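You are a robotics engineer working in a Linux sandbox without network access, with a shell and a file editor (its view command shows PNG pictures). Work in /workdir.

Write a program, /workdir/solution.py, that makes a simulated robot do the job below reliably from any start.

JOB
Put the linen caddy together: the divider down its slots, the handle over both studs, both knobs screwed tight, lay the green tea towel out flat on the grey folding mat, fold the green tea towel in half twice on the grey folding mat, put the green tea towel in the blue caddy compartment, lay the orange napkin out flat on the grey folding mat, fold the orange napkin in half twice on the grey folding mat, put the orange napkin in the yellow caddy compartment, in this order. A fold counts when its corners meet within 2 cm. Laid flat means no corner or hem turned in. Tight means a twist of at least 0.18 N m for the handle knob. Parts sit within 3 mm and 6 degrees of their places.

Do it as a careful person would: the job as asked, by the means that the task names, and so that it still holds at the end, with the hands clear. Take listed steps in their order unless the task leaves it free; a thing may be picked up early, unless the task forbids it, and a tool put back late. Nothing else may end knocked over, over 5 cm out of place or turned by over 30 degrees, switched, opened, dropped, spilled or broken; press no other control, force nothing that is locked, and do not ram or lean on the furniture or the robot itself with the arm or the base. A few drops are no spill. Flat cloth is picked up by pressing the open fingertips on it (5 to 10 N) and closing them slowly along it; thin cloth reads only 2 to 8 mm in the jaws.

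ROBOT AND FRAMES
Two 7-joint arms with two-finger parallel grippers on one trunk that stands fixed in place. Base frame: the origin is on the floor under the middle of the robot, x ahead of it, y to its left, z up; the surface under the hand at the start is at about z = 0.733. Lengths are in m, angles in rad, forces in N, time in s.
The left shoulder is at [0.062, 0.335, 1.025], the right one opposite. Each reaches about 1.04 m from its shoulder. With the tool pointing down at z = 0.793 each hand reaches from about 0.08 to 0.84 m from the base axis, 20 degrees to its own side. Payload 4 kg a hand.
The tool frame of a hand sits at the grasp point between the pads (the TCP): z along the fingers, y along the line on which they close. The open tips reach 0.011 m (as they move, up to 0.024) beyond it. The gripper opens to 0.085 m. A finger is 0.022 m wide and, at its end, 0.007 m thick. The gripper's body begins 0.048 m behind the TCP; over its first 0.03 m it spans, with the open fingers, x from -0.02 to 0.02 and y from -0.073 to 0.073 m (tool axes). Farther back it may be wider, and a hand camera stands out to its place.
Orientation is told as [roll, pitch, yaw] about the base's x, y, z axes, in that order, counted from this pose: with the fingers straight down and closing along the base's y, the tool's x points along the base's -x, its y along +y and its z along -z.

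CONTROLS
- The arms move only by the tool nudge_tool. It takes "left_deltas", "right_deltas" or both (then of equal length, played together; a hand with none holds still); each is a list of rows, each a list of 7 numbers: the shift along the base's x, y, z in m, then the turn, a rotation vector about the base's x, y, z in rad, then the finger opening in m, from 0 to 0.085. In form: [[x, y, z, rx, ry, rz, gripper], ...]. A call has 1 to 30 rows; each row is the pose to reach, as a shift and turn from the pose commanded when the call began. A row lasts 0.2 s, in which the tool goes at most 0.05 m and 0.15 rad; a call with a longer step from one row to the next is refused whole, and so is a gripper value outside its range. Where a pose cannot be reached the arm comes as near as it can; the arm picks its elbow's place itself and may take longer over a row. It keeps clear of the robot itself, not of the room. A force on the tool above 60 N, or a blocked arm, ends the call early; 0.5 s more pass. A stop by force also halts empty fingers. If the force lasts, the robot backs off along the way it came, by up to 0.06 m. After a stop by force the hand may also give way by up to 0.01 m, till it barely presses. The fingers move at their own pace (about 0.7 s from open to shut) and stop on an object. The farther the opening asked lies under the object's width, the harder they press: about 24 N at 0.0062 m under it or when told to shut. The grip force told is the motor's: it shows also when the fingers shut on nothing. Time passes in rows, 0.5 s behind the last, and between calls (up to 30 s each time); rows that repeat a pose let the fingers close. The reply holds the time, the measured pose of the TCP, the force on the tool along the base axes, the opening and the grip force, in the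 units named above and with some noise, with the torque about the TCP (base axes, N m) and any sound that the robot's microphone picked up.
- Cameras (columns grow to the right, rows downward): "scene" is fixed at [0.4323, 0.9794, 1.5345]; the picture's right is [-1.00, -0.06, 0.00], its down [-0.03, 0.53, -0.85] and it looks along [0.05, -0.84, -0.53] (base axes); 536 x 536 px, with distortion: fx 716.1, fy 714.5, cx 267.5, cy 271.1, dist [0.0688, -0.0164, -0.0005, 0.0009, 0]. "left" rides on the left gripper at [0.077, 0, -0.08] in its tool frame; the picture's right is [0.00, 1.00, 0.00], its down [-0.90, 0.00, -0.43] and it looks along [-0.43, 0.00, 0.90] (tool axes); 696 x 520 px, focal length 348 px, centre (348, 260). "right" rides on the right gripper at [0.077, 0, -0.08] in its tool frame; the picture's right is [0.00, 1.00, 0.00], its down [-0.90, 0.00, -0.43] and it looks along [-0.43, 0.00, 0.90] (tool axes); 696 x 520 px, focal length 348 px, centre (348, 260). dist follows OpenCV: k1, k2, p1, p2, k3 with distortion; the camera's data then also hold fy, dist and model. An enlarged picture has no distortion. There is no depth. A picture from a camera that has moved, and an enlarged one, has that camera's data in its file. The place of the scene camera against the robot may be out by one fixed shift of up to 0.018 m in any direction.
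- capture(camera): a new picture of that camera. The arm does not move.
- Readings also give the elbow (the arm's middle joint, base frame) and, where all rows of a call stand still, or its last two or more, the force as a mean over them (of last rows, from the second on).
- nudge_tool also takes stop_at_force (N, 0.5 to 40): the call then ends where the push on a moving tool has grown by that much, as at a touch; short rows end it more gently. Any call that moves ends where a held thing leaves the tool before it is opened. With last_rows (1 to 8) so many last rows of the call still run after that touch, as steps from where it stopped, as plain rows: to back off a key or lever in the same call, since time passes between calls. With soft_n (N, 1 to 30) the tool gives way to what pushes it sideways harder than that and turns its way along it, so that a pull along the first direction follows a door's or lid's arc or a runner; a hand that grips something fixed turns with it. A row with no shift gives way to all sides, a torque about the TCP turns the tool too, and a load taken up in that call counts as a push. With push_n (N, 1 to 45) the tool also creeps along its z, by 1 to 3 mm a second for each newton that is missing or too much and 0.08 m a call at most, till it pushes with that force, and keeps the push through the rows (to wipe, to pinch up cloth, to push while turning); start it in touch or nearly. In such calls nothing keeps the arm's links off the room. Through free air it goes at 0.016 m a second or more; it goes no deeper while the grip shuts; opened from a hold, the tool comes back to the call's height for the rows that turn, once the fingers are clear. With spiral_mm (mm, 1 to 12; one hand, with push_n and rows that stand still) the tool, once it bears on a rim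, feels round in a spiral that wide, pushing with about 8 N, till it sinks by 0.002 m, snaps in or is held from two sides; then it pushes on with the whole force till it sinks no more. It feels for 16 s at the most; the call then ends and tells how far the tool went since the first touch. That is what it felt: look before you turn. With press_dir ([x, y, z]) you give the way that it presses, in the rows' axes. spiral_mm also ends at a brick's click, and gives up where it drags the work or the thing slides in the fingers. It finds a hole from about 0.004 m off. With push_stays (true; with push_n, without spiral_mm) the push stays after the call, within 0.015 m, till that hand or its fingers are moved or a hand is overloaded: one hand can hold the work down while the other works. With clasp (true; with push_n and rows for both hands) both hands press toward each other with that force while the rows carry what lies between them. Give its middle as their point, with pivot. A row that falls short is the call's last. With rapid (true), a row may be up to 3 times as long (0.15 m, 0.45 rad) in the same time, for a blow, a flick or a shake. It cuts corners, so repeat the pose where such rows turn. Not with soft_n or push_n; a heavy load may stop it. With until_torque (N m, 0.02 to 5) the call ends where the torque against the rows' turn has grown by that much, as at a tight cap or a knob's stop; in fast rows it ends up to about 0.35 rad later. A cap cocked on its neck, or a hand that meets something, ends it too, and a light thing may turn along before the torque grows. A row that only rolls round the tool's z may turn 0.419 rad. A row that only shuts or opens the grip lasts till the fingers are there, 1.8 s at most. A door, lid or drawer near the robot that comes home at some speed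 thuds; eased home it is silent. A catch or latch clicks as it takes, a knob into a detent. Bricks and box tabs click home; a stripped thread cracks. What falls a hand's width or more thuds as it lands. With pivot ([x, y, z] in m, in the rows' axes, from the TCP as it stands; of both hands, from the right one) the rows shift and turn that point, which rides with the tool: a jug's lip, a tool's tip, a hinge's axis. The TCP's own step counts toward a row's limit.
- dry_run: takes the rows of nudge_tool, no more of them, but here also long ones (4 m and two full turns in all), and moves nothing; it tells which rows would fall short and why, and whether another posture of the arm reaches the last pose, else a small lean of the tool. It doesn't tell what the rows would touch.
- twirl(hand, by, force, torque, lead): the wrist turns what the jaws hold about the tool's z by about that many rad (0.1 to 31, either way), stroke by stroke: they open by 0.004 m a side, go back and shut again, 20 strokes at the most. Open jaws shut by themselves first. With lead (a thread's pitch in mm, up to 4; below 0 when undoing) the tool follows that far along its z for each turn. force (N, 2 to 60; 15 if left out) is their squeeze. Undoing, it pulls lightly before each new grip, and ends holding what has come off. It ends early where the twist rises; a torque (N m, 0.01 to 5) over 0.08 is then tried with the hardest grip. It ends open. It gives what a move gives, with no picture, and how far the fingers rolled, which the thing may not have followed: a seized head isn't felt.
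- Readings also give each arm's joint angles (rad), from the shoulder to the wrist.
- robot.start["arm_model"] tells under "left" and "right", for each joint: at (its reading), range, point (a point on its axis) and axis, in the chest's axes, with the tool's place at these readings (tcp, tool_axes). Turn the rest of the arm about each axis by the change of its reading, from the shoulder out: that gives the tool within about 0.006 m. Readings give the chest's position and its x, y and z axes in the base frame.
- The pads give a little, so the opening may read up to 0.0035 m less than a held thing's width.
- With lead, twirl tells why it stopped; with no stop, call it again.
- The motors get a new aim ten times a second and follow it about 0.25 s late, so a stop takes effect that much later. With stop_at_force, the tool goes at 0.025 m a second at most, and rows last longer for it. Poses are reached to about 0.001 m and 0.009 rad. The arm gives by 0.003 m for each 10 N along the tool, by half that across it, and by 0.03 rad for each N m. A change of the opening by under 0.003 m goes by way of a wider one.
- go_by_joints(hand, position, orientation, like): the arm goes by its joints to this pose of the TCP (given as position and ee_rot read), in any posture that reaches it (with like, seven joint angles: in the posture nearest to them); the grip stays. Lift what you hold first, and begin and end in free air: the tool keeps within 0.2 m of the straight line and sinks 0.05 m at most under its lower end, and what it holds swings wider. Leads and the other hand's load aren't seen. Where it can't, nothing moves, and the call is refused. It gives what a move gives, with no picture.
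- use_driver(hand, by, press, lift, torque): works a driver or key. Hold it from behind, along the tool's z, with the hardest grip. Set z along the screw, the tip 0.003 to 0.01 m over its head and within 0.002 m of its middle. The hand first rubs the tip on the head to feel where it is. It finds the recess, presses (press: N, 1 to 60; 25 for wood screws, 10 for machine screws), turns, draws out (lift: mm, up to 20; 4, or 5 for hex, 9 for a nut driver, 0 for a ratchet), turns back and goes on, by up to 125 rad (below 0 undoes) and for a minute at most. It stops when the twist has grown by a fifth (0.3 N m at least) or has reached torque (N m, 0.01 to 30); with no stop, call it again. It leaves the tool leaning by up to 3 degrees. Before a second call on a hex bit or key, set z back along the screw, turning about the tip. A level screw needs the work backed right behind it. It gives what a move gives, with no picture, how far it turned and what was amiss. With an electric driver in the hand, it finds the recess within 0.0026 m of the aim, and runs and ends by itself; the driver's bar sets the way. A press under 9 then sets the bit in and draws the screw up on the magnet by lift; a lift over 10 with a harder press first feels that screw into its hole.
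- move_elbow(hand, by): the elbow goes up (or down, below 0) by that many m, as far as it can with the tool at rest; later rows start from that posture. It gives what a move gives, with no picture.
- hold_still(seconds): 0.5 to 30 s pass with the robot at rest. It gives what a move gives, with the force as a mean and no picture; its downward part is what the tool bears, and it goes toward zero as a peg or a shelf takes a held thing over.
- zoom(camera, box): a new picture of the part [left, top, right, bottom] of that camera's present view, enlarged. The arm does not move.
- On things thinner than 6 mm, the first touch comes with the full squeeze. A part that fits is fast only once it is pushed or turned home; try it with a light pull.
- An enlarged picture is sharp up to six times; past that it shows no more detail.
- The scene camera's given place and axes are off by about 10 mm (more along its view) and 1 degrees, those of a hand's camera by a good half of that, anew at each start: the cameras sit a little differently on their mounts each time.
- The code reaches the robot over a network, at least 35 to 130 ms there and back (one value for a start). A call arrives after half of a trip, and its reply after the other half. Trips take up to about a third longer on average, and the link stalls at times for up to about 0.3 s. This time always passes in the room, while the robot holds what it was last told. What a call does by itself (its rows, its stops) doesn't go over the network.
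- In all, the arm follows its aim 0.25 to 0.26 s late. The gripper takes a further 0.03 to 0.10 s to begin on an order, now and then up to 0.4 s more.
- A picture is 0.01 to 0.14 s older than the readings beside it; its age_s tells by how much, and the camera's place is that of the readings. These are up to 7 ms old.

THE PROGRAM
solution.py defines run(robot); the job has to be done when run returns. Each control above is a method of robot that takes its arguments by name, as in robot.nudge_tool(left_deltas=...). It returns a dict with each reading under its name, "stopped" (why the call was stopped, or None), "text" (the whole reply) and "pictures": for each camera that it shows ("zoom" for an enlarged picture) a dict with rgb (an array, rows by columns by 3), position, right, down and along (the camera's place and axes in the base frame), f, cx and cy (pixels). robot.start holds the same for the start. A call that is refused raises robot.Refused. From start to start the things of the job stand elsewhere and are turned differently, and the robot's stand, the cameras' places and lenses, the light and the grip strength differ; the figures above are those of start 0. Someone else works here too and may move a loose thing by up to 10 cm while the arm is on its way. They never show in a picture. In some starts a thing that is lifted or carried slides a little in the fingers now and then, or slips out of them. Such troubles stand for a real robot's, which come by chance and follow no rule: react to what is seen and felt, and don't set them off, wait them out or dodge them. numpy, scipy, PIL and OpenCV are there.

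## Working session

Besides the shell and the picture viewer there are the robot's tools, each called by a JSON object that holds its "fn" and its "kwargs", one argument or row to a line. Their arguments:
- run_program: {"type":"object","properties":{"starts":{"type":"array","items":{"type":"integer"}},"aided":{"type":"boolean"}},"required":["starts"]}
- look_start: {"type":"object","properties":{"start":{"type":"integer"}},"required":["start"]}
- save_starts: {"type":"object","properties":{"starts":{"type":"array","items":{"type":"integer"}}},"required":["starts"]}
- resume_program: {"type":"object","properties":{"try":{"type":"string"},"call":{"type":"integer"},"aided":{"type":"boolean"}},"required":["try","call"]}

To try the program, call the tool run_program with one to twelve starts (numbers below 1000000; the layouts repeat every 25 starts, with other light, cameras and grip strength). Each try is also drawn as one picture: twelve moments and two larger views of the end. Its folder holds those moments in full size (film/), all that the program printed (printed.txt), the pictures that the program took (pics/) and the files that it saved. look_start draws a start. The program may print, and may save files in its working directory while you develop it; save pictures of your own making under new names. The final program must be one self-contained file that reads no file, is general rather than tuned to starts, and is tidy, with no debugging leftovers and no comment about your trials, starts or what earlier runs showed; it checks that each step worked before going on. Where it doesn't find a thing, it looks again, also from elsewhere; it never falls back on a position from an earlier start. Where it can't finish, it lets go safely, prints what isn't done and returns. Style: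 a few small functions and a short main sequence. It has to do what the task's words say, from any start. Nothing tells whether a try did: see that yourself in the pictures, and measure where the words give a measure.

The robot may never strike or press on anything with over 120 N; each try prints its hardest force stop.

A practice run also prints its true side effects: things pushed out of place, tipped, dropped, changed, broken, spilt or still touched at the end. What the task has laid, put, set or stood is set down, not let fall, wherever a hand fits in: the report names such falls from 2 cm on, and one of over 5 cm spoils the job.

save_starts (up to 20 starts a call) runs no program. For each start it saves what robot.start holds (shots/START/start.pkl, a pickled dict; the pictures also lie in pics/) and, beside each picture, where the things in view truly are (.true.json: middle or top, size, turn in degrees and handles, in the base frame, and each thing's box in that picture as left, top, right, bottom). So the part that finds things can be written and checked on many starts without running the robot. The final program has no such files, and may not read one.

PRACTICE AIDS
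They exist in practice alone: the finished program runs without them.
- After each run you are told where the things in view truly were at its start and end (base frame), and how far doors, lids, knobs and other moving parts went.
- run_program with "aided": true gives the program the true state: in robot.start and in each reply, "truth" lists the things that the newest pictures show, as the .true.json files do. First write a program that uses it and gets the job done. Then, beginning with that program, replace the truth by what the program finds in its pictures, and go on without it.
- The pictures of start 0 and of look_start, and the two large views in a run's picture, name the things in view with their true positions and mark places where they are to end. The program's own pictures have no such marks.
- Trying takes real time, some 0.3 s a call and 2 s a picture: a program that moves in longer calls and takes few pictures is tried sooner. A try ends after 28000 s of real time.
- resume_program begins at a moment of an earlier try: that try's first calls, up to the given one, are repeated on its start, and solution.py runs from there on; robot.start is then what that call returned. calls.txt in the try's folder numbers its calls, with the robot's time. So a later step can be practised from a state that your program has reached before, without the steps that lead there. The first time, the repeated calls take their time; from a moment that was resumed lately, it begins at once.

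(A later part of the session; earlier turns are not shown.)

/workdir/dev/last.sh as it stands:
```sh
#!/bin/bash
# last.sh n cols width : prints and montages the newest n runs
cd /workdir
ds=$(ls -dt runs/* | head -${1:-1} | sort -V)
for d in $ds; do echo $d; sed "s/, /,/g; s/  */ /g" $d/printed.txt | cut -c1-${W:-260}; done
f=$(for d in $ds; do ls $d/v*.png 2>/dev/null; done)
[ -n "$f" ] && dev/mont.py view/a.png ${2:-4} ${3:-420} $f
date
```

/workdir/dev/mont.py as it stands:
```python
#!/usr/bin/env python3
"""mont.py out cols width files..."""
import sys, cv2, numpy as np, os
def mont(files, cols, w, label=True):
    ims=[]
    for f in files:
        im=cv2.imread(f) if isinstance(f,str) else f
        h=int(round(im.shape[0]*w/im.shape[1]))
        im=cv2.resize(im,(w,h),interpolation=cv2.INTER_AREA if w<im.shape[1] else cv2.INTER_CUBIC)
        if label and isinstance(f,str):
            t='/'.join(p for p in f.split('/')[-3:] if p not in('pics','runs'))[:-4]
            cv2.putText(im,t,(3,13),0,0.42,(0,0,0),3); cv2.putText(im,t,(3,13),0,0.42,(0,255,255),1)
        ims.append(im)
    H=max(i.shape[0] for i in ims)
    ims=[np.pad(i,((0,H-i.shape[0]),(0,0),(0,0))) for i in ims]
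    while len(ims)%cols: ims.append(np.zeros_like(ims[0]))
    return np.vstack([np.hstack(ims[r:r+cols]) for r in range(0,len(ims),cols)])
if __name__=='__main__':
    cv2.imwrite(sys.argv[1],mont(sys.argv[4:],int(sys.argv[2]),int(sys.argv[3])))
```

```bash
cd /workdir; W=170 dev/last.sh 4 7 280
```

```text
runs/016_start0
[40 t=76.6] assembled orange napkin
[45 t=94.2] pinch left 0.0043 [ 0.6216 0.072 0.7558 2.707 0.0001 -0.0022] [-1.2 0. 6.9]
[49 t=103.0] hang [[-0.024,-0.003,-0.355],[0.038,-0.006,-0.229],[0.021,0.004,-0.05],[0.053,-0.001,-0.223]]
[52 t=107.5] took 0.0017 [-0.0004 0.0307 -0.0153]
[58 t=116.9] hang [[0.012,0.001,-0.032],[0.029,0.0,-0.3],[0.022,0.021,-0.404],[-0.002,0.095,-0.248]]
[61 t=125.3] took 0.0027 [-0.001 0.0108 -0.008 ]
[75 t=140.5] diag 0.3915006513404543 0.4415006513404543 0.69 [[0.6,-0.306,1.016],[0.626,0.007,0.999],[0.6,0.134,1.059],[0.597,-0.107,0.862]]
[76 t=144.7] tri [[0.329,-0.314,0.734],[0.384,-0.001,0.744],[0.331,0.127,0.776],[0.499,-0.117,0.736]]
[82 t=155.4] pinch left 0.0014 [ 0.4725 -0.1171 0.7581 4.7091 -0.045 -0.0029] [ 1. -0.2 5. ]
[93 t=168.9] two 0.26772130554756546 0.595 [[0.714,-0.282,1.074],[0.717,-0.108,0.862],[0.719,-0.012,0.785],[0.716,-0.011,1.092]]
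[100 t=188.7] [[0.327,-0.25,0.734],[0.49,-0.159,0.741],[0.606,-0.07,0.741],[0.3,-0.004,0.736]] 0.6 0.763 {}
[104 t=201.5] pinch left 0.0064 [ 0.5784 -0.0654 0.7581 4.5801 -0.0469 0.0042] [ 1.3 -0.4 6. ]
[106 t=205.4] pinch right 0.0069 [ 0.4943 -0.1307 0.7593 3.0112 0.0149 0.0444] [ 0. -2. 7.]
[108 t=211.8] two 0.11824189380842187 [-0.15,2.68,-0.21] [[0.691,-0.215,0.8],[0.729,-0.225,0.863],[0.712,-0.085,1.075],[0.708,-0.101,0.873]]
[115 t=231.5] [[0.538,-0.206,0.734],[0.496,-0.218,0.742],[0.314,-0.084,0.752],[0.432,-0.082,0.734]] 0.28 0.775 {}
243.31737661361694 
runs/016_start2
[41 t=85.7] assembled orange napkin
[46 t=98.3] pinch left 0.0031 [ 0.6656 0.0866 0.7561 2.76 0.0072 -0.0008] [-0.4 -0.4 6.1]
[50 t=106.9] hang [[-0.055,0.02,-0.253],[0.007,0.061,-0.14],[0.028,0.014,-0.041],[-0.001,-0.097,-0.207]]
[53 t=112.3] took 0.001 [ 0.0001 0.0112 -0.0119]
[59 t=121.7] hang [[0.006,-0.005,-0.014],[-0.018,-0.052,-0.258],[0.066,0.034,-0.377],[0.079,0.02,-0.206]]
[62 t=125.8] took 0.0012 [ 0.0002 -0.0086 -0.014 ]
[76 t=141.2] diag 0.3711388284725811 0.4211388284725811 0.6799999999999999 [[0.6,-0.316,1.034],[0.595,-0.087,0.873],[0.601,0.11,1.034],[0.603,-0.13,0.873]]
[77 t=145.6] tri [[0.329,-0.32,0.751],[0.497,-0.082,0.734],[0.331,0.102,0.749],[0.513,-0.127,0.734]]
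[83 t=156.4] pinch left 0.0015 [ 0.4837 -0.1253 0.7581 4.6951 -0.0421 -0.0043] [1.5 0.5 4.5]
[98 t=173.6] two 0.28249715744768894 0.84 [[0.712,-0.29,1.095],[0.701,-0.294,0.828],[0.715,0.015,0.801],[0.718,-0.004,1.086]]
[105 t=194.0] [[0.276,-0.29,0.734],[0.557,-0.323,0.734],[0.606,-0.009,0.734],[0.305,0.001,0.743]] 0.93 0.762 {}
[109 t=207.6] pinch left 0.0002 [ 0.5835 -0.0265 0.7581 5.3512 -0.0389 -0.0264] [2. 1.2 5.2]
[111 t=211.8] pinch right 0.0016 [ 0.5414 -0.2983 0.7582 0.6272 -0.0203 0.0433] [ 0.5 -0.9 7.1]
[113 t=217.7] two 0.2870259078705132 [-0.01,-0.02,-0.36] [[0.719,-0.382,0.777],[0.709,-0.281,1.06],[0.772,-0.291,0.798],[0.565,-0.255,0.743]]
[120 t=236.6] [[0.589,-0.368,0.741],[0.306,-0.281,0.752],[0.565,-0.316,0.745],[0.457,-0.255,0.742]] 0.4 0.774 {}
222.98983550071716 
runs/016_start4
[40 t=77.8] assembled green tea towel
[45 t=88.9] pinch left 0.0024 [ 0.4093 0.0036 0.7589 2.386 -0.0006 -0.0036] [-0.6 1.4 7.4]
[49 t=98.1] hang [[-0.024,-0.086,-0.369],[0.023,-0.03,-0.285],[0.017,0.047,-0.06],[-0.024,-0.01,-0.236]]
[52 t=102.5] took 0.0009 [-0.011 0.0186 0.0112]
[58 t=111.7] hang [[-0.007,0.016,-0.013],[0.074,0.005,-0.21],[0.076,0.044,-0.455],[0.002,-0.056,-0.361]]
[61 t=116.0] took 0.001 [ 0.0008 -0.0546 -0.01 ]
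[75 t=130.7] diag 0.4508454945987594 0.5008454945987594 0.5 [[0.589,-0.296,1.041],[0.608,-0.194,0.845],[0.622,0.177,1.018],[0.596,0.017,0.841]]
[76 t=135.6] tri [[0.319,-0.3,0.753],[0.539,-0.188,0.734],[0.355,0.169,0.733],[0.528,0.023,0.734]]
[82 t=147.1] pinch left 0.002 [ 0.5107 -0.1795 0.7583 4.4002 -0.0441 0.0163] [ 1.2 -0.8 5.5]
[95 t=164.1] two 0.25996512779115016 0.54 [[0.786,-0.247,1.168],[0.802,-0.007,1.173],[0.809,0.002,0.781],[0.793,-0.287,0.803]]
[102 t=185.4] [[0.259,-0.262,0.757],[0.297,0.0,0.744],[0.697,-0.029,0.735],[0.65,-0.321,0.734]] 0.98 0.757 {}
[106 t=202.5] pinch left 0.0016 [ 0.6682 -0.0468 0.7584 5.3089 -0.0363 -0.0391] [1.1 1.3 6.2]
[108 t=210.0] pinch right 0.0019 [ 0.6343 -0.2972 0.758 0.6211 -0.0215 0.0387] [ 1.1 -0.3 5.3]
[110 t=216.2] two 0.2645331265398661 [-0.18,0.24,-0.37] [[0.783,-0.279,0.766],[0.799,-0.015,0.764],[0.801,-0.009,1.152],[0.801,-0.26,1.144]]
[117 t=235.8] [[0.673,-0.274,0.734],[0.667,0.009,0.744],[0.299,-0.004,0.75],[0.304,-0.264,0.743]] 0.94 0.75 {}
214.28019452095032 
runs/016_start5
[41 t=83.5] assembled green tea towel
[46 t=104.7] pinch left 0.008 [ 0.4105 0.064 0.7557 2.492 0.0096 -0.0023] [-0.6 0.5 6.2]
[50 t=113.8] hang [[-0.01,0.005,-0.376],[0.02,-0.094,-0.247],[0.021,0.025,-0.11],[0.05,-0.03,-0.274]]
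[53 t=118.2] took 0.0017 [ 0.0001 0.0078 -0.0139]
[59 t=128.9] hang [[0.004,-0.008,-0.014],[0.039,0.027,-0.209],[0.006,0.064,-0.463],[0.017,0.048,-0.378]]
[62 t=133.0] took 0.0016 [-0.0002 -0.0064 -0.0154]
[76 t=148.0] diag 0.45310617960915067 0.5031061796091507 0.74 [[0.6,-0.32,1.035],[0.591,-0.155,0.873],[0.6,0.195,1.035],[0.597,0.013,0.825]]
[77 t=152.3] tri [[0.329,-0.321,0.75],[0.501,-0.157,0.734],[0.329,0.188,0.749],[0.555,0.018,0.734]]
[83 t=163.0] pinch right 0.0016 [ 0.5267 0.0135 0.7583 1.74 -0.048 -0.0102] [ 0.3 -0.3 4.5]
[92 t=176.6] two 0.2718385735300286 0.69 [[0.802,-0.27,0.779],[0.815,0.021,0.811],[0.798,0.016,1.176],[0.802,-0.263,1.168]]
[99 t=198.5] [[0.705,-0.207,0.734],[0.637,0.083,0.731],[0.239,0.005,0.729],[0.304,-0.262,0.743]] 0.98 0.743 {}
[102 t=208.8] pinch left 0.0017 [ 0.6231 0.0577 0.7556 2.587 -0.025 -0.0422] [-1.2 1.5 6. ]
[104 t=212.8] pinch right 0.0015 [ 0.6804 -0.1909 0.7582 1.016 -0.0376 0.021 ] [1.2 0.6 5. ]
[106 t=221.3] two 0.2671509553186113 [0.03,0.86,-0.18] [[0.799,-0.26,1.146],[0.802,-0.007,1.147],[0.79,0.051,0.781],[0.783,-0.213,0.74]]
[113 t=240.2] [[0.348,-0.237,0.734],[0.345,0.012,0.734],[0.626,0.056,0.733],[0.755,-0.193,0.734]] 0.75 0.768 {}
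233.8966863155365 
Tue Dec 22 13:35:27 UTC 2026
```

View /workdir/view/a.png

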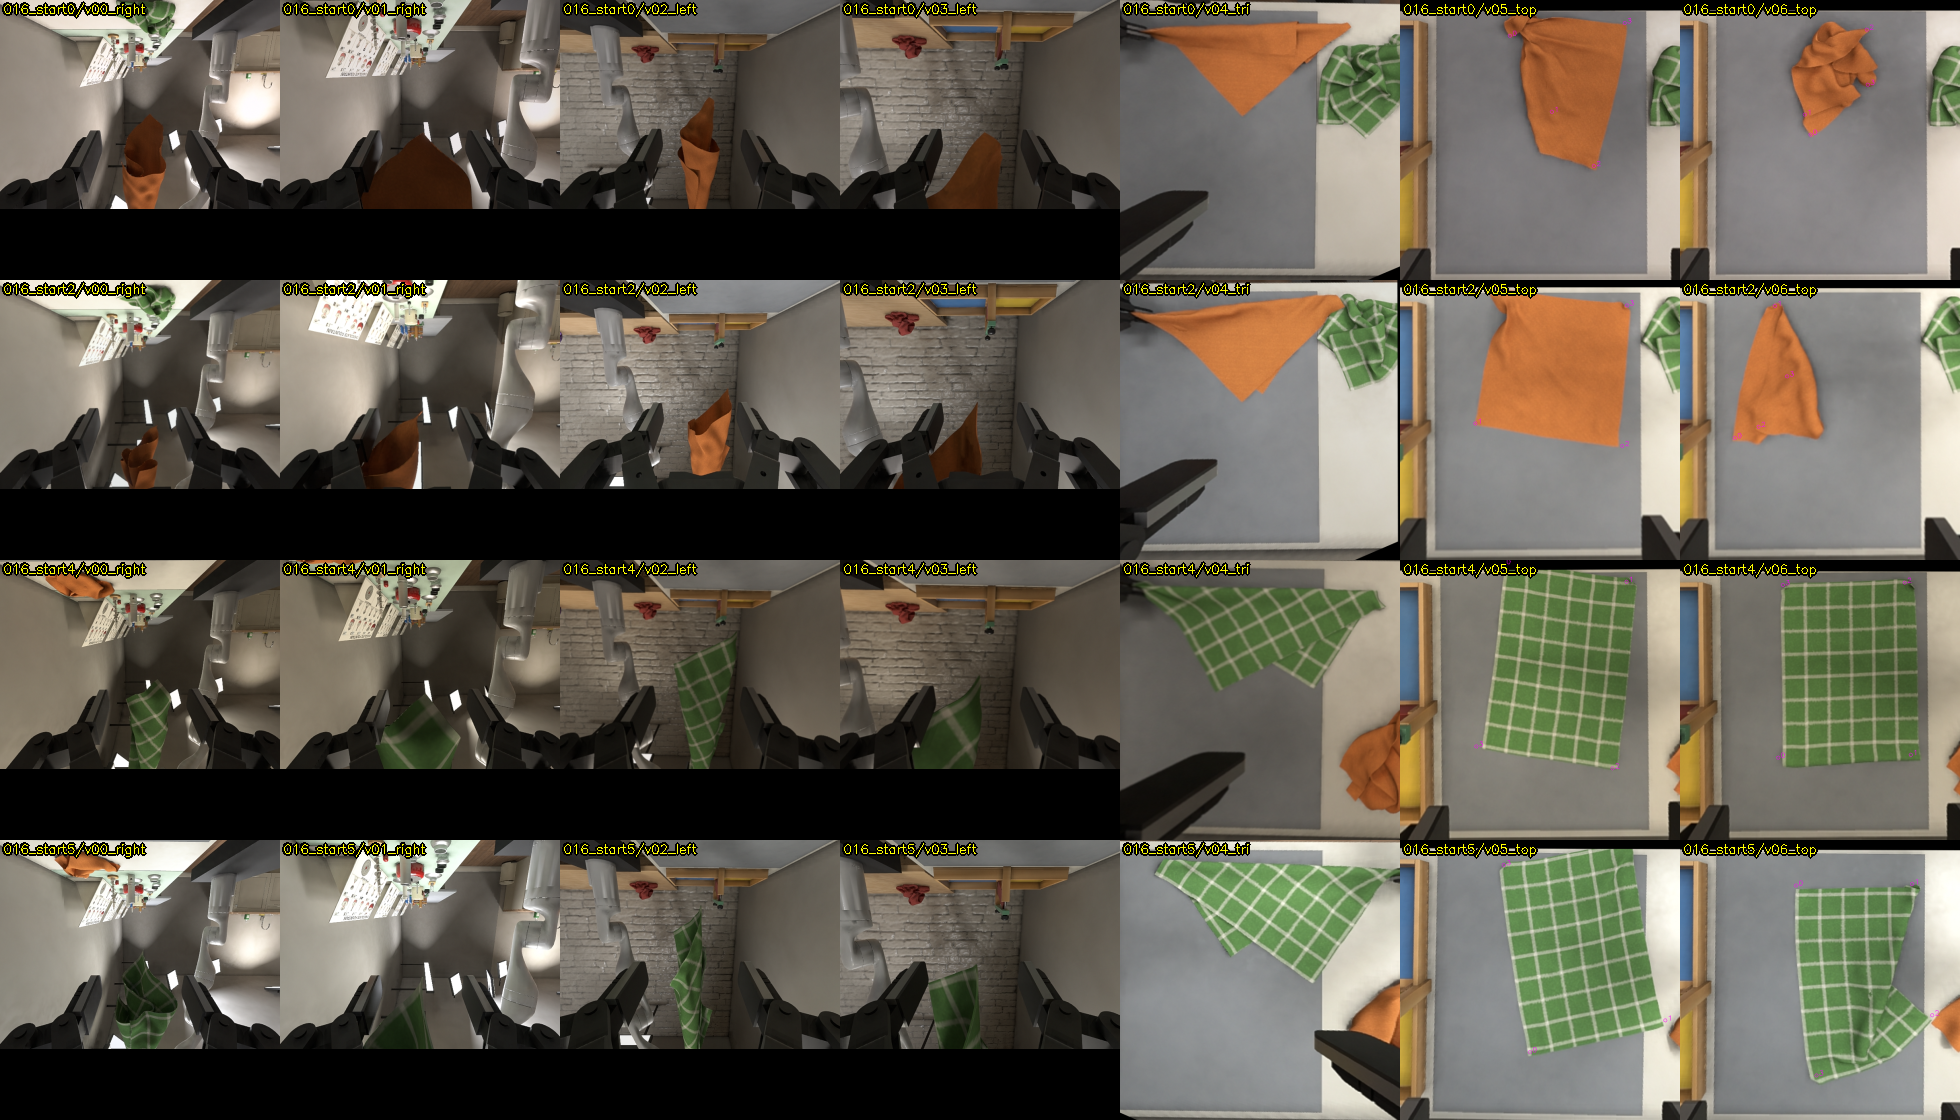

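```bash
cd /workdir; ls; cat dev/base.py; cat dev/util.py
```

```text
dev
pics
runs
shots
solution.py
start0
view
import cv2
import numpy as np
from scipy.optimize import least_squares
from scipy.spatial.transform import Rotation

TABLE_Z, MAT_Z = 0.730, 0.733
SHOULDER = {"left": np.array([0.06, 0.33, 1.025]), "right": np.array([0.06, -0.33, 1.025])}
WRIST_REACH, WRIST_TO_TCP = 0.722, 0.31
FINGERS_DOWN = np.diag([-1.0, 1.0, -1.0])
UP = np.array([0.0, 0.0, 1.0])
OPEN = 0.085


class Failed(Exception):
    """A step that could not be done."""


def unit(v):
    return np.asarray(v, float) / (np.linalg.norm(v) + 1e-12)


def heading(v):
    return np.arctan2(v[1], v[0])


def ray(angle):
    return np.array([np.cos(angle), np.sin(angle), 0.0])


def at(point, z):
    return np.array([point[0], point[1], z])


def pose(point, yaw, lean=(0, 0)):
    """x, y, z, the yaw, and the angles by which the fingers point off the vertical toward x and y."""
    return np.array([*point, yaw, lean[0], lean[1]], float)


def axes_of(p):
    return (Rotation.from_rotvec([p[5], -p[4], 0]) * Rotation.from_rotvec([0, 0, p[3]])).as_matrix() @ FINGERS_DOWN


class Rig:
    """The robot with its newest readings, moved by absolute poses."""

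    def __init__(self, robot):
        self.robot, self.last = robot, robot.start
        if "left_position" not in self.last:
            self.last = robot.hold_still(seconds=0.5)
        self.grip = {h: OPEN if self.last[h + "_grasp_force"] < 3 else 0.0 for h in SHOULDER}
        self.mount = {"left": np.zeros(6), "right": np.zeros(6), "scene": np.zeros(6)}

    def call(self, name, **args):
        self.last = getattr(self.robot, name)(**args)
        return self.last

    def read(self, hand, what):
        return np.array(self.last[f"{hand}_{what}"])

    def pose(self, hand):
        point = self.read(hand, "position")
        turn = Rotation.from_euler("xyz", self.read(hand, "ee_rot"))
        fingers = turn.apply(-UP)
        lean = unit(fingers[:2]) * np.arccos(np.clip(-fingers[2], -1, 1))
        yaw = (Rotation.from_rotvec([-lean[1], lean[0], 0]) * turn).as_rotvec()[2]
        wrist = self.read(hand, "joint angles")[6] * (1 if hand == "right" else -1)
        about = heading(point - SHOULDER[hand]) + np.pi + wrist
        return pose(point, yaw + 2 * np.pi * np.round((about - yaw) / (2 * np.pi)), lean)

    def move(self, paths, grip=None, speed=0.22, **options):
        """Takes each hand through its list of poses, the hands in step. True if nothing stopped it."""
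        paths = {h: np.vstack([self.pose(h), p]) for h, p in paths.items()}
        steps = np.array([np.diff(p, axis=0) for p in paths.values()])
        turns = np.abs(steps[..., 3]) + np.linalg.norm(steps[..., 4:], axis=-1)
        rows = np.maximum(np.linalg.norm(steps[..., :3], axis=-1) / (0.2 * speed), turns / 0.14).max(axis=0)
        knots = np.r_[0, np.cumsum(rows + 1e-6)]
        times = np.linspace(0, knots[-1], int(np.ceil(knots[-1])) + 1)
        paths = {h: np.column_stack([np.interp(times, knots, c) for c in p.T]) for h, p in paths.items()}
        if grip is not None:
            self.grip.update(dict.fromkeys(paths, grip))
        for first in range(0, len(times) - 1, 30):
            deltas = {f"{h}_deltas": [self.row(p[first], q, self.grip[h]) for q in p[first + 1:first + 31]]
                      for h, p in paths.items()}
            if self.call("nudge_tool", **deltas, **options)["stopped"]:
                return False
        return True

    @staticmethod
    def row(start, end, opening):
        turn = Rotation.from_matrix(axes_of(end) @ axes_of(start).T).as_rotvec()
        return [float(v) for v in (*(end - start)[:3], *turn, opening)]

    def settle(self, hand, target, within=0.0004):
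        for _ in range(4):
            error = self.pose(hand) - target
            if np.linalg.norm(error[:3]) < within and np.abs(error[3:]).max() < 0.004:
                return
            self.move({hand: target})

    def fingers(self, hands, opening, rows=1, **options):
        deltas = {f"{h}_deltas": [[0.0] * 6 + [float(g)] for g in np.linspace(self.grip[h], opening, rows + 1)[1:]]
                  for h in hands}
        self.grip.update(dict.fromkeys(hands, opening))
        return self.call("nudge_tool", **deltas, **options)


def wrist_yaw(hand, point, yaw, prefer, period=np.pi):
    """Of the yaws a period apart, the one that the wrist allows there and that is nearest the preferred one."""
    low = heading(np.asarray(point)[:2] - SHOULDER[hand][:2]) + 0.3
    options = np.arange(low + (yaw - low) % period, low + 2 * np.pi - 0.6, period)
    return options[np.argmin(np.abs(options - prefer))] if len(options) else low
import time, numpy as np
np.set_printoptions(precision=4, suppress=True, linewidth=200)
class Log:
    """wraps robot; logs each call compactly"""
    def __init__(self, robot, level=1):
        self._r=robot; self.start=robot.start; self.Refused=robot.Refused; self.n=0; self.level=level
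        self.truth={}; self._upd(robot.start); self.f=open('log.txt','w'); self.t0=time.time(); self.t=0
    def _upd(self,r):
        k=0
        for t in r.get('truth') or []:
            n=t['name']
            if n=='handle knob': n+=str(k); k+=1
            self.truth[n]=t
    def __getattr__(self,name):
        fn=getattr(self._r,name)
        def f(**a):
            t=time.time()
            try: r=fn(**a)
            except self.Refused as e:
                self.n+=1; print(self.n,name,'REFUSED',e,file=self.f,flush=True); raise
            self.n+=1; self._upd(r); self.t=r.get('t',self.t)
            hs=[h for h in('left','right') if h+'_deltas' in a or a.get('hand')==h]
            o={k:(len(v) if 'deltas' in k else (np.round(v,3).tolist() if not isinstance(v,(str,bool)) else v)) for k,v in a.items()}
            s=f"{self.n} t={self.t} ({time.time()-t:.1f}s) {name} {o}"
            for h in hs:
                if h+'_position' in r: s+=f" | {h[0].upper()} p{r[h+'_position']} r{r[h+'_ee_rot']} F{r[h+'_contact_force']} M{r[h+'_moment']} o{r[h+'_opening']} g{r[h+'_grasp_force']} q7={r[h+'_joint angles'][6]}"
            std=('stopped','text','t','truth','pictures','taken','chest position','chest axes')
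            ex={k:v for k,v in r.items() if k not in std and not any(k==h+'_'+w for h in('left','right') for w in('position','ee_rot','contact_force','moment','opening','grasp_force','joint angles','elbow')) and 'joints allow' not in k}
            if r['stopped']: s+=f" STOP:{r['stopped']}"
            if ex and name!='zoom': s+=f" {ex}"
            print(s.replace(', ',','),file=self.f,flush=True)
            return r
        return f
    def note(self,*a):
        print(f'[{self.n} t={self.t}]',*a); print('#',*a,file=self.f,flush=True)
```

```bash
cd /workdir; cat dev/cl.py; cat dev/pipe1.py; cat dev/aided_asm.py; cat solution.py; cat dev/last.sh; ls runs
```

```text
from base import *
from aided_asm import lean_for
L,R='left','right'
def P(h,p,yaw,lean=None):
    return pose(p,yaw,lean_for(h,p) if lean is None else lean)
def project(pic,X):
    d=np.asarray(X,float)-pic['position']; z=d@pic['along']
    return np.stack([pic['cx']+pic['f']*(d@pic['right'])/z, pic['cy']+pic['f']*(d@pic['down'])/z],-1)
def ortho(pic,c,half=(0.3,0.3),res=0.001,z=0.735):
    xs=c[0]+np.arange(-half[0],half[0],res); ys=c[1]+np.arange(-half[1],half[1],res)
    X=np.stack([*np.meshgrid(xs,ys,indexing='ij'),np.full((len(xs),len(ys)),z)],-1)
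    uv=project(pic,X).astype(np.float32)
    return cv2.remap(pic['rgb'],uv[...,0]-0.5,uv[...,1]-0.5,cv2.INTER_LINEAR)
class X:
    def __init__(s,rig,rb,mat): s.rig,s.rb,s.m,s.k=rig,rb,np.array(mat),0
    def park(s,h):
        r=s.rig; p=r.pose(h)
        tgt=pose([0.40,0.2,1.05],0) if h==L else pose([0.40,-0.55,1.05],0.3)
        r.move({h:[P(h,at(p,max(p[2],0.95)),p[3]),tgt]})
    def top(s,name,tag=''):
        r=s.rig
        if r.pose(L)[1]<0.15: s.park(L)
        p=r.pose(R)
        r.move({R:[P(R,at(p,max(p[2],0.95)),p[3]),pose([s.m[0]-0.1,s.m[1],1.18],0.0)]},grip=OPEN)
        pic=s.rb.capture(camera=R)['pictures'][R]
        im=ortho(pic,s.m)
        t=s.rb.truth[name]
        for i,c in enumerate(t['own_corners']):
            q=(np.array(c[:2])-s.m[:2]+0.3)*1000
            cv2.circle(im,(int(q[1]),int(q[0])),4,(255,0,255),1); cv2.putText(im,str(i),(int(q[1])+5,int(q[0])),0,0.5,(255,0,255),1)
        s.save(im,'top'+tag)
        s.rb.note(tag,t['own_corners'],t['lies_open'],t['top_z'],{k:v for k,v in t.items() if k not in('name','centre','corners','own_corners','lies_open','top_z')})
        return np.array(t['own_corners'])
    def save(s,im,tag):
        cv2.imwrite(f'v{s.k:02d}_{tag}.png',im[...,::-1]); s.k+=1
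    def snap(s,cam,tag='',about=None,size=0.25):
        pic=s.rb.capture(camera=cam)['pictures'][cam]
        if about is not None:
            uv=project(pic,about); r=pic['f']*size/((np.asarray(about)-pic['position'])@pic['along'])
            H,W=pic['rgb'].shape[:2]
            box=[int(max(0,uv[0]-r)),int(max(0,uv[1]-r)),int(min(W,uv[0]+r)),int(min(H,uv[1]+r))]
            try: pic=s.rb.zoom(camera=cam,box=box)['pictures']['zoom']
            except Exception as e: print(e)
        s.save(pic['rgb'],cam+tag)
    def pinch(s,tg,opening=0.04,push=6,rows=6):
        r=s.rig
        r.move({h:[P(h,at(r.pose(h),max(0.9,r.pose(h)[2])),r.pose(h)[3]),np.r_[at(p,0.86),p[3:]],np.r_[at(p,0.775),p[3:]]] for h,p in tg.items()},grip=opening)
        for h,p in tg.items():
            r.move({h:np.r_[at(p,0.735),p[3:]]},stop_at_force=3)
            r.fingers([h],0.0,rows=rows,push_n=push)
            s.rb.note('pinch',h,r.read(h,'opening'),r.pose(h),r.read(h,'contact_force'))
    def edge(s,tg,e=0.02,g=0.015,push=6,rows=6,hold=1.0,zoom=True,tilt=0):
        """tg: hand -> (edge point, inward dir, yaw preference)"""
        r=s.rig; w=e+g
        ps={h:P(h,at(p+d*(e-w/2),0.75),wrist_yaw(h,p,heading(d)+np.pi/2,y),d*tilt) for h,(p,d,y) in tg.items()}
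        r.move({h:[P(h,at(r.pose(h),max(0.86,r.pose(h)[2])),r.pose(h)[3]),np.r_[at(p,0.86),p[3:]],np.r_[at(p,0.775),p[3:]]] for h,p in ps.items()},grip=w)
        for h,p in ps.items():
            r.move({h:np.r_[at(p,0.735),p[3:]]},stop_at_force=3)
            d=tg[h][1]; d=d*np.cos(tilt)+UP*np.sin(tilt)*(-1 if hold else 0)/(hold or 1)
            r.call('nudge_tool',push_n=push,**{h+'_deltas':[[0,0,0,0,0,0,w]]*3+[[*(d*hold*w/2*k/rows),0,0,0,w*(1-k/rows)] for k in range(1,rows+1)]}); r.grip[h]=0.0
            s.rb.note('pinch',h,r.read(h,'opening'),r.pose(h),r.read(h,'contact_force'))
            if zoom: s.jaws(h)
    def jaws(s,h): s.save(s.rb.zoom(camera=h,box=[248,240,448,440])['pictures']['zoom']['rgb'],h)
    def arc(s,tg,frac=0.3,zend=0.764,speed=0.12):
        r=s.rig; paths={}
        for h,b in tg.items():
            a=r.pose(h); D=np.linalg.norm(b[:2]-a[:2])
            paths[h]=[P(h,at(a[:2]+(b[:2]-a[:2])*u,zend+v*D),a[3]) for u,v in ((0.05,0.1),(frac,frac),(0.5,frac),(0.9,0.04),(1,0))]
        r.move(paths,speed=speed)
from cl import *
SZ={'green tea towel':(0.30,0.40),'orange napkin':(0.32,0.32)}
YAW={L:1.5*np.pi,R:0.5*np.pi}; SG={L:1,R:-1}; OT={L:R,R:L}
def mask_of(im,name):
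    h=cv2.cvtColor(cv2.GaussianBlur(im,(0,0),1.5),cv2.COLOR_RGB2HSV)
    m=(h[...,1]>70)&(h[...,0]>35)&(h[...,0]<65) if name[0]=='g' else (h[...,1]>140)&(h[...,0]>4)&(h[...,0]<20)
    m=cv2.morphologyEx(m.astype(np.uint8),cv2.MORPH_CLOSE,np.ones((13,13),np.uint8))
    n,lab,st,_=cv2.connectedComponentsWithStats(m)
    return (lab==1+np.argmax(st[1:,4])).astype(np.uint8) if n>1 else m
def flatten(x,name):
    rig,rb,m=x.rig,x.rb,x.m; T=lambda:np.array(rb.truth[name]['own_corners'])
    other=[k for k in SZ if k!=name][0]
    c=np.array(rb.truth[name]['centre'])
    rig.move({L:P(L,[c[0]-0.08,c[1],1.05],0),R:pose([0.45,-0.35,1.0],YAW[R],(0,1.35))},grip=0.07)
    im=ortho(rb.capture(camera=L)['pictures'][L],c,z=0.745); a,b=mask_of(im,name),mask_of(im,other)
    di=cv2.distanceTransform(a,cv2.DIST_L2,5); do=cv2.distanceTransform(1-b,cv2.DIST_L2,5)
    ij=np.argwhere((di>25)&(do>70)); pts=c[:2]-0.3+ij/1000; g=at(pts[np.argmin(pts@[0.5,1])],0.75)
    x.pinch({L:P(L,g,wrist_yaw(L,g,heading(g-SHOULDER[L]),YAW[L]))},0.045)
    rig.move({L:P(L,at(g,1.15),rig.pose(L)[3])})
    S=np.array([0.45,-0.03,1.38])
    for hold in (L,R):
        take=OT[hold]; s=SG[take]
        rig.move({hold:P(hold,S,YAW[hold]),take:pose([0.45,S[1]+s*0.25,0.98],YAW[take],(0,-s*1.35))}); rig.call('hold_still',seconds=1.5)
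        x.snap(take); C=T(); k=np.argmin(C[:,2]); rb.note('hang',(C-rig.pose(hold)[:3]).round(3).tolist())
        c=C[k]+[0,0,0.014]
        rig.move({take:[pose(c+[0,s*0.12,0.0],YAW[take],(0,-s*1.35)),pose(c+[0,s*0.005,0],YAW[take],(0,-s*1.35))]},grip=0.07,speed=0.12)
        x.snap(take)
        rig.fingers([take],0.0); rb.note('took',rig.read(take,'opening'),T()[k]-rig.pose(take)[:3])
        D=np.linalg.norm(rig.pose(L)[:3]-rig.pose(R)[:3])
        if hold==L:
            rig.move({h:pose([0.45,S[1]+SG[h]*max(0.09,D*0.3),1.25],YAW[h],(0,-SG[h]*0.6)) for h in (L,R)})
            rig.fingers([L],0.07); rig.move({L:pose([0.45,0.3,1.25],YAW[L],(0,-0.6))})
    y0=m[1]-0.13
    for d in D+np.arange(-0.01,0.06,0.01):
        rig.move({L:pose([0.6,y0+d,1.05],YAW[L],(0,-0.5)),R:pose([0.6,y0,1.05],YAW[R],(0,0.5))}); r=rig.call('hold_still',seconds=0.5)
        f=(r['right_mean force'][1]-r['left_mean force'][1])/2
        if f>1.2: break
    rb.note('diag',D,d,f,T().tolist())
    xe=m[0]-0.22
    path=[[xe+0.36,0.99],[xe+0.22,0.90],[xe+0.06,0.785],[xe,0.765]]
    rig.move({L:[pose([a,y0+d-0.01,b],YAW[L],lean_for(L,[a,y0+d+0.15,b])+(0,-0.5)) for a,b in path],R:[pose([a,y0,b],YAW[R],lean_for(R,[a,y0-0.15,b])+(0,0.3)) for a,b in path]},speed=0.15)
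    C=T(); rb.note('tri',C.tolist())
    held={h:np.argmin(np.linalg.norm(C-rig.pose(h)[:3],axis=1)) for h in (L,R)}
    B=max([k for k in range(4) if k not in held.values()],key=lambda k:C[k][0])
    keep=min((L,R),key=lambda h:np.linalg.norm(C[B]-C[held[h]])); free=OT[keep]
    rig.fingers([free],0.05); q=rig.pose(free); rig.move({free:[q+[0,SG[free]*0.03,0.05,0,0,0],P(free,[0.45,q[1]-SG[free]*0.05,1.1],YAW[free])]},grip=OPEN)
    x.save(ortho(rb.capture(camera=free)['pictures'][free],m+[0,0.1,0]),'tri')
    C=T(); b=unit(unit(at(C[held[L]]-C[B],0))+unit(at(C[held[R]]-C[B],0)))
    x.edge({free:(C[B],b,YAW[free])},e=0.03,g=0.012,tilt=0.05,zoom=False)
    d=np.linalg.norm(rig.pose(L)[:3]-rig.pose(R)[:3])-0.01
    W,Ln=SZ[name]; yc=m[1]+0.205-W/2; xn=m[0]-0.26; ztop=0.738+Ln
    rig.move({h:P(h,at(rig.pose(h),1.05),rig.pose(h)[3]) for h in (L,R)})
    for d in d+np.arange(0,0.06,0.008):
        rig.move({h:P(h,[xn+Ln+0.1,yc+SG[h]*d/2,ztop+0.05],YAW[h]) for h in (L,R)}); r=rig.call('hold_still',seconds=0.5)
        f=(r['right_mean force'][1]-r['left_mean force'][1])/2
        if f>0.5: break
    rb.note('two',d,f,T().tolist())
    lay(x,name,d)
def lay(x,name,d):
    rig,rb,m=x.rig,x.rb,x.m
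    W,Ln=SZ[name]; yc=m[1]+0.205-W/2; xn=m[0]-0.26; ztop=0.738+Ln
    path=[[xn+Ln+0.1,ztop+0.005,0],[xn+Ln-0.02,ztop-0.06,0],[xn+0.13,0.83,0.5],[xn+0.065,0.78,1],[xn+0.02,0.763,1]]
    rig.move({h:[P(h,[a,yc+SG[h]*d/2,b],YAW[h]-SG[h]*c*0.785) for a,b,c in path] for h in (L,R)},speed=0.15)
    rig.fingers([L,R],0.06,rows=1)
    rig.move({h:rig.pose(h)+[0,0,0.05,0,0,0] for h in (L,R)})
    return x.top(name)
def relay(x,name):
    rig,rb,m=x.rig,x.rb,x.m; T=lambda:np.array(rb.truth[name]['own_corners']); C=T()
    W,Ln=SZ[name]; yc=m[1]+0.205-W/2; xn=m[0]-0.26; ztop=0.738+Ln
    far=C[np.argsort(C[:,0])[2:]]; r,l=far[np.argsort(far[:,1])]; t=unit(at(l-r,0)); n=np.cross(UP,t)
    x.edge({L:(l,unit(n-t),1.75*np.pi),R:(r,unit(n+t),np.pi/4)},e=0.03,g=0.012,tilt=0.05,zoom=False)
    d=np.linalg.norm(rig.pose(L)[:3]-rig.pose(R)[:3])+0.012
    rig.move({h:[P(h,[xn+Ln-0.1,yc+SG[h]*d/2,0.92],YAW[h]),P(h,[xn+Ln,yc+SG[h]*d/2,ztop+0.05],YAW[h]),P(h,[xn+Ln+0.1,yc+SG[h]*d/2,ztop+0.03],YAW[h])] for h in (L,R)}); r=rig.call('hold_still',seconds=1.5)
    rb.note('two',d,r['right_mean force'],T().tolist())
    return lay(x,name,d)
from base import *
def lean_for(hand,p,reach=WRIST_REACH):
    d=unit((np.asarray(p)-SHOULDER[hand])[:2])
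    for a in np.arange(0,1.3,0.02):
        w=np.asarray(p)-WRIST_TO_TCP*np.array([*(d*np.sin(a)),-np.cos(a)])
        if np.linalg.norm(w-SHOULDER[hand])<reach: break
    return d*a
def assemble(rig, rb, look=False):
    H='right'
    T=dict(rb.truth)
    c=np.array(T['linen caddy']['centre']); mid=c+[0.02,0,0]
    Y=np.pi/2
    if look:
        for p,y,l in [(mid+[0,0.03,0.02],Y,(0,0.3)),(mid+[0.0,0.05,0.0],Y,(0,0.1)),(mid+[-0.07,0.05,0.0],0.6,(0.1,0.1))]:
            rig.move({H:[pose(at(mid,0.95),y),pose(p,y,l)]}); rb.capture(camera=H); rb.zoom(camera=H,box=[228,200,468,440])
        rig.move({H:[pose(at(mid+[-0.07,0,0],0.95),y)]})
    def pick(t,z,open_,yaw):
        p=np.array(t['centre'])
        rig.move({H:[pose(at(rig.pose(H),0.93),rig.pose(H)[3]),pose(at(p,0.93),yaw),pose(at(p,z+0.04),yaw)]},grip=open_)
        rig.move({H:pose(at(p,z),yaw)},speed=0.1); rig.move({H:pose(at(p,z),yaw)})
        rig.fingers([H],0.0)
        rig.move({H:pose(at(p,0.95),yaw)})
    t=T['caddy divider']; yaw=wrist_yaw(H,t['centre'],np.radians(t['yaw']),np.pi/2)
    pick(t,0.782,0.045,yaw)
    rig.move({H:[pose(at(mid,0.95),Y),pose(at(mid,0.935),Y)]}); rig.move({H:pose(at(mid,0.93),Y)})
    rig.move({H:pose(at(mid,0.775),Y)},stop_at_force=15); rb.capture(camera=H)
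    rig.move({H:pose(at(mid,0.765),Y)},stop_at_force=35); rb.capture(camera=H)
    rig.fingers([H],0.045)
    t=T['caddy handle']; yaw=wrist_yaw(H,t['centre'],np.radians(t['yaw']),np.pi/2)
    pick(t,0.757,0.05,yaw)
    rig.move({H:[pose(at(mid,0.95),Y),pose(at(mid,0.92),Y)]}); rig.move({H:pose(at(mid,0.915),Y)})
    rig.move({H:pose(at(mid,0.86),Y)},stop_at_force=10)
    rig.fingers([H],0.05)
    for k,sg in ((0,-1),(1,1)):
        t=T[f'handle knob{k}']
        pick(t,0.757,0.055,4.7)
        s=mid+[0,sg*0.117,0]
        rig.move({H:[pose(at(s,0.95),Y),pose(at(s,0.92),Y)]}); rig.move({H:pose(at(s,0.915),Y)})
        rig.move({H:pose(at(s,0.88),Y)},stop_at_force=5)
        rig.fingers([H],0.05)
    rig.move({H:[pose(at(s,1.0),Y)]})
import sys; sys.path.insert(0,'/workdir/dev')
from pipe1 import *; from util import *
import aided_asm
def run(robot):
    rb=Log(robot); rig=Rig(rb); x=X(rig,rb,rb.truth['grey folding mat']['top'])
    name='orange napkin' if rb.truth['caddy divider']['centre'][0]>0.61 else 'green tea towel'
    aided_asm.assemble(rig,rb); rb.note('assembled',name)
    flatten(x,name); relay(x,name)
    print(time.time()-rb.t0,' '*3000)
#!/bin/bash
# last.sh n cols width : prints and montages the newest n runs
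cd /workdir
ds=$(ls -dt runs/* | head -${1:-1} | sort -V)
for d in $ds; do echo $d; sed "s/, /,/g; s/  */ /g" $d/printed.txt | cut -c1-${W:-260}; done
f=$(for d in $ds; do ls $d/v*.png 2>/dev/null; done)
[ -n "$f" ] && dev/mont.py view/a.png ${2:-4} ${3:-420} $f
date
003_start0
004_start0
005_start0
005_start2
005_start3
006_start0
007_start0
008_start0
009_start0
010_start0
011_start0
012_start0
013_start0
014_start0
015_start0
016_start0
016_start2
016_start4
016_start5
```

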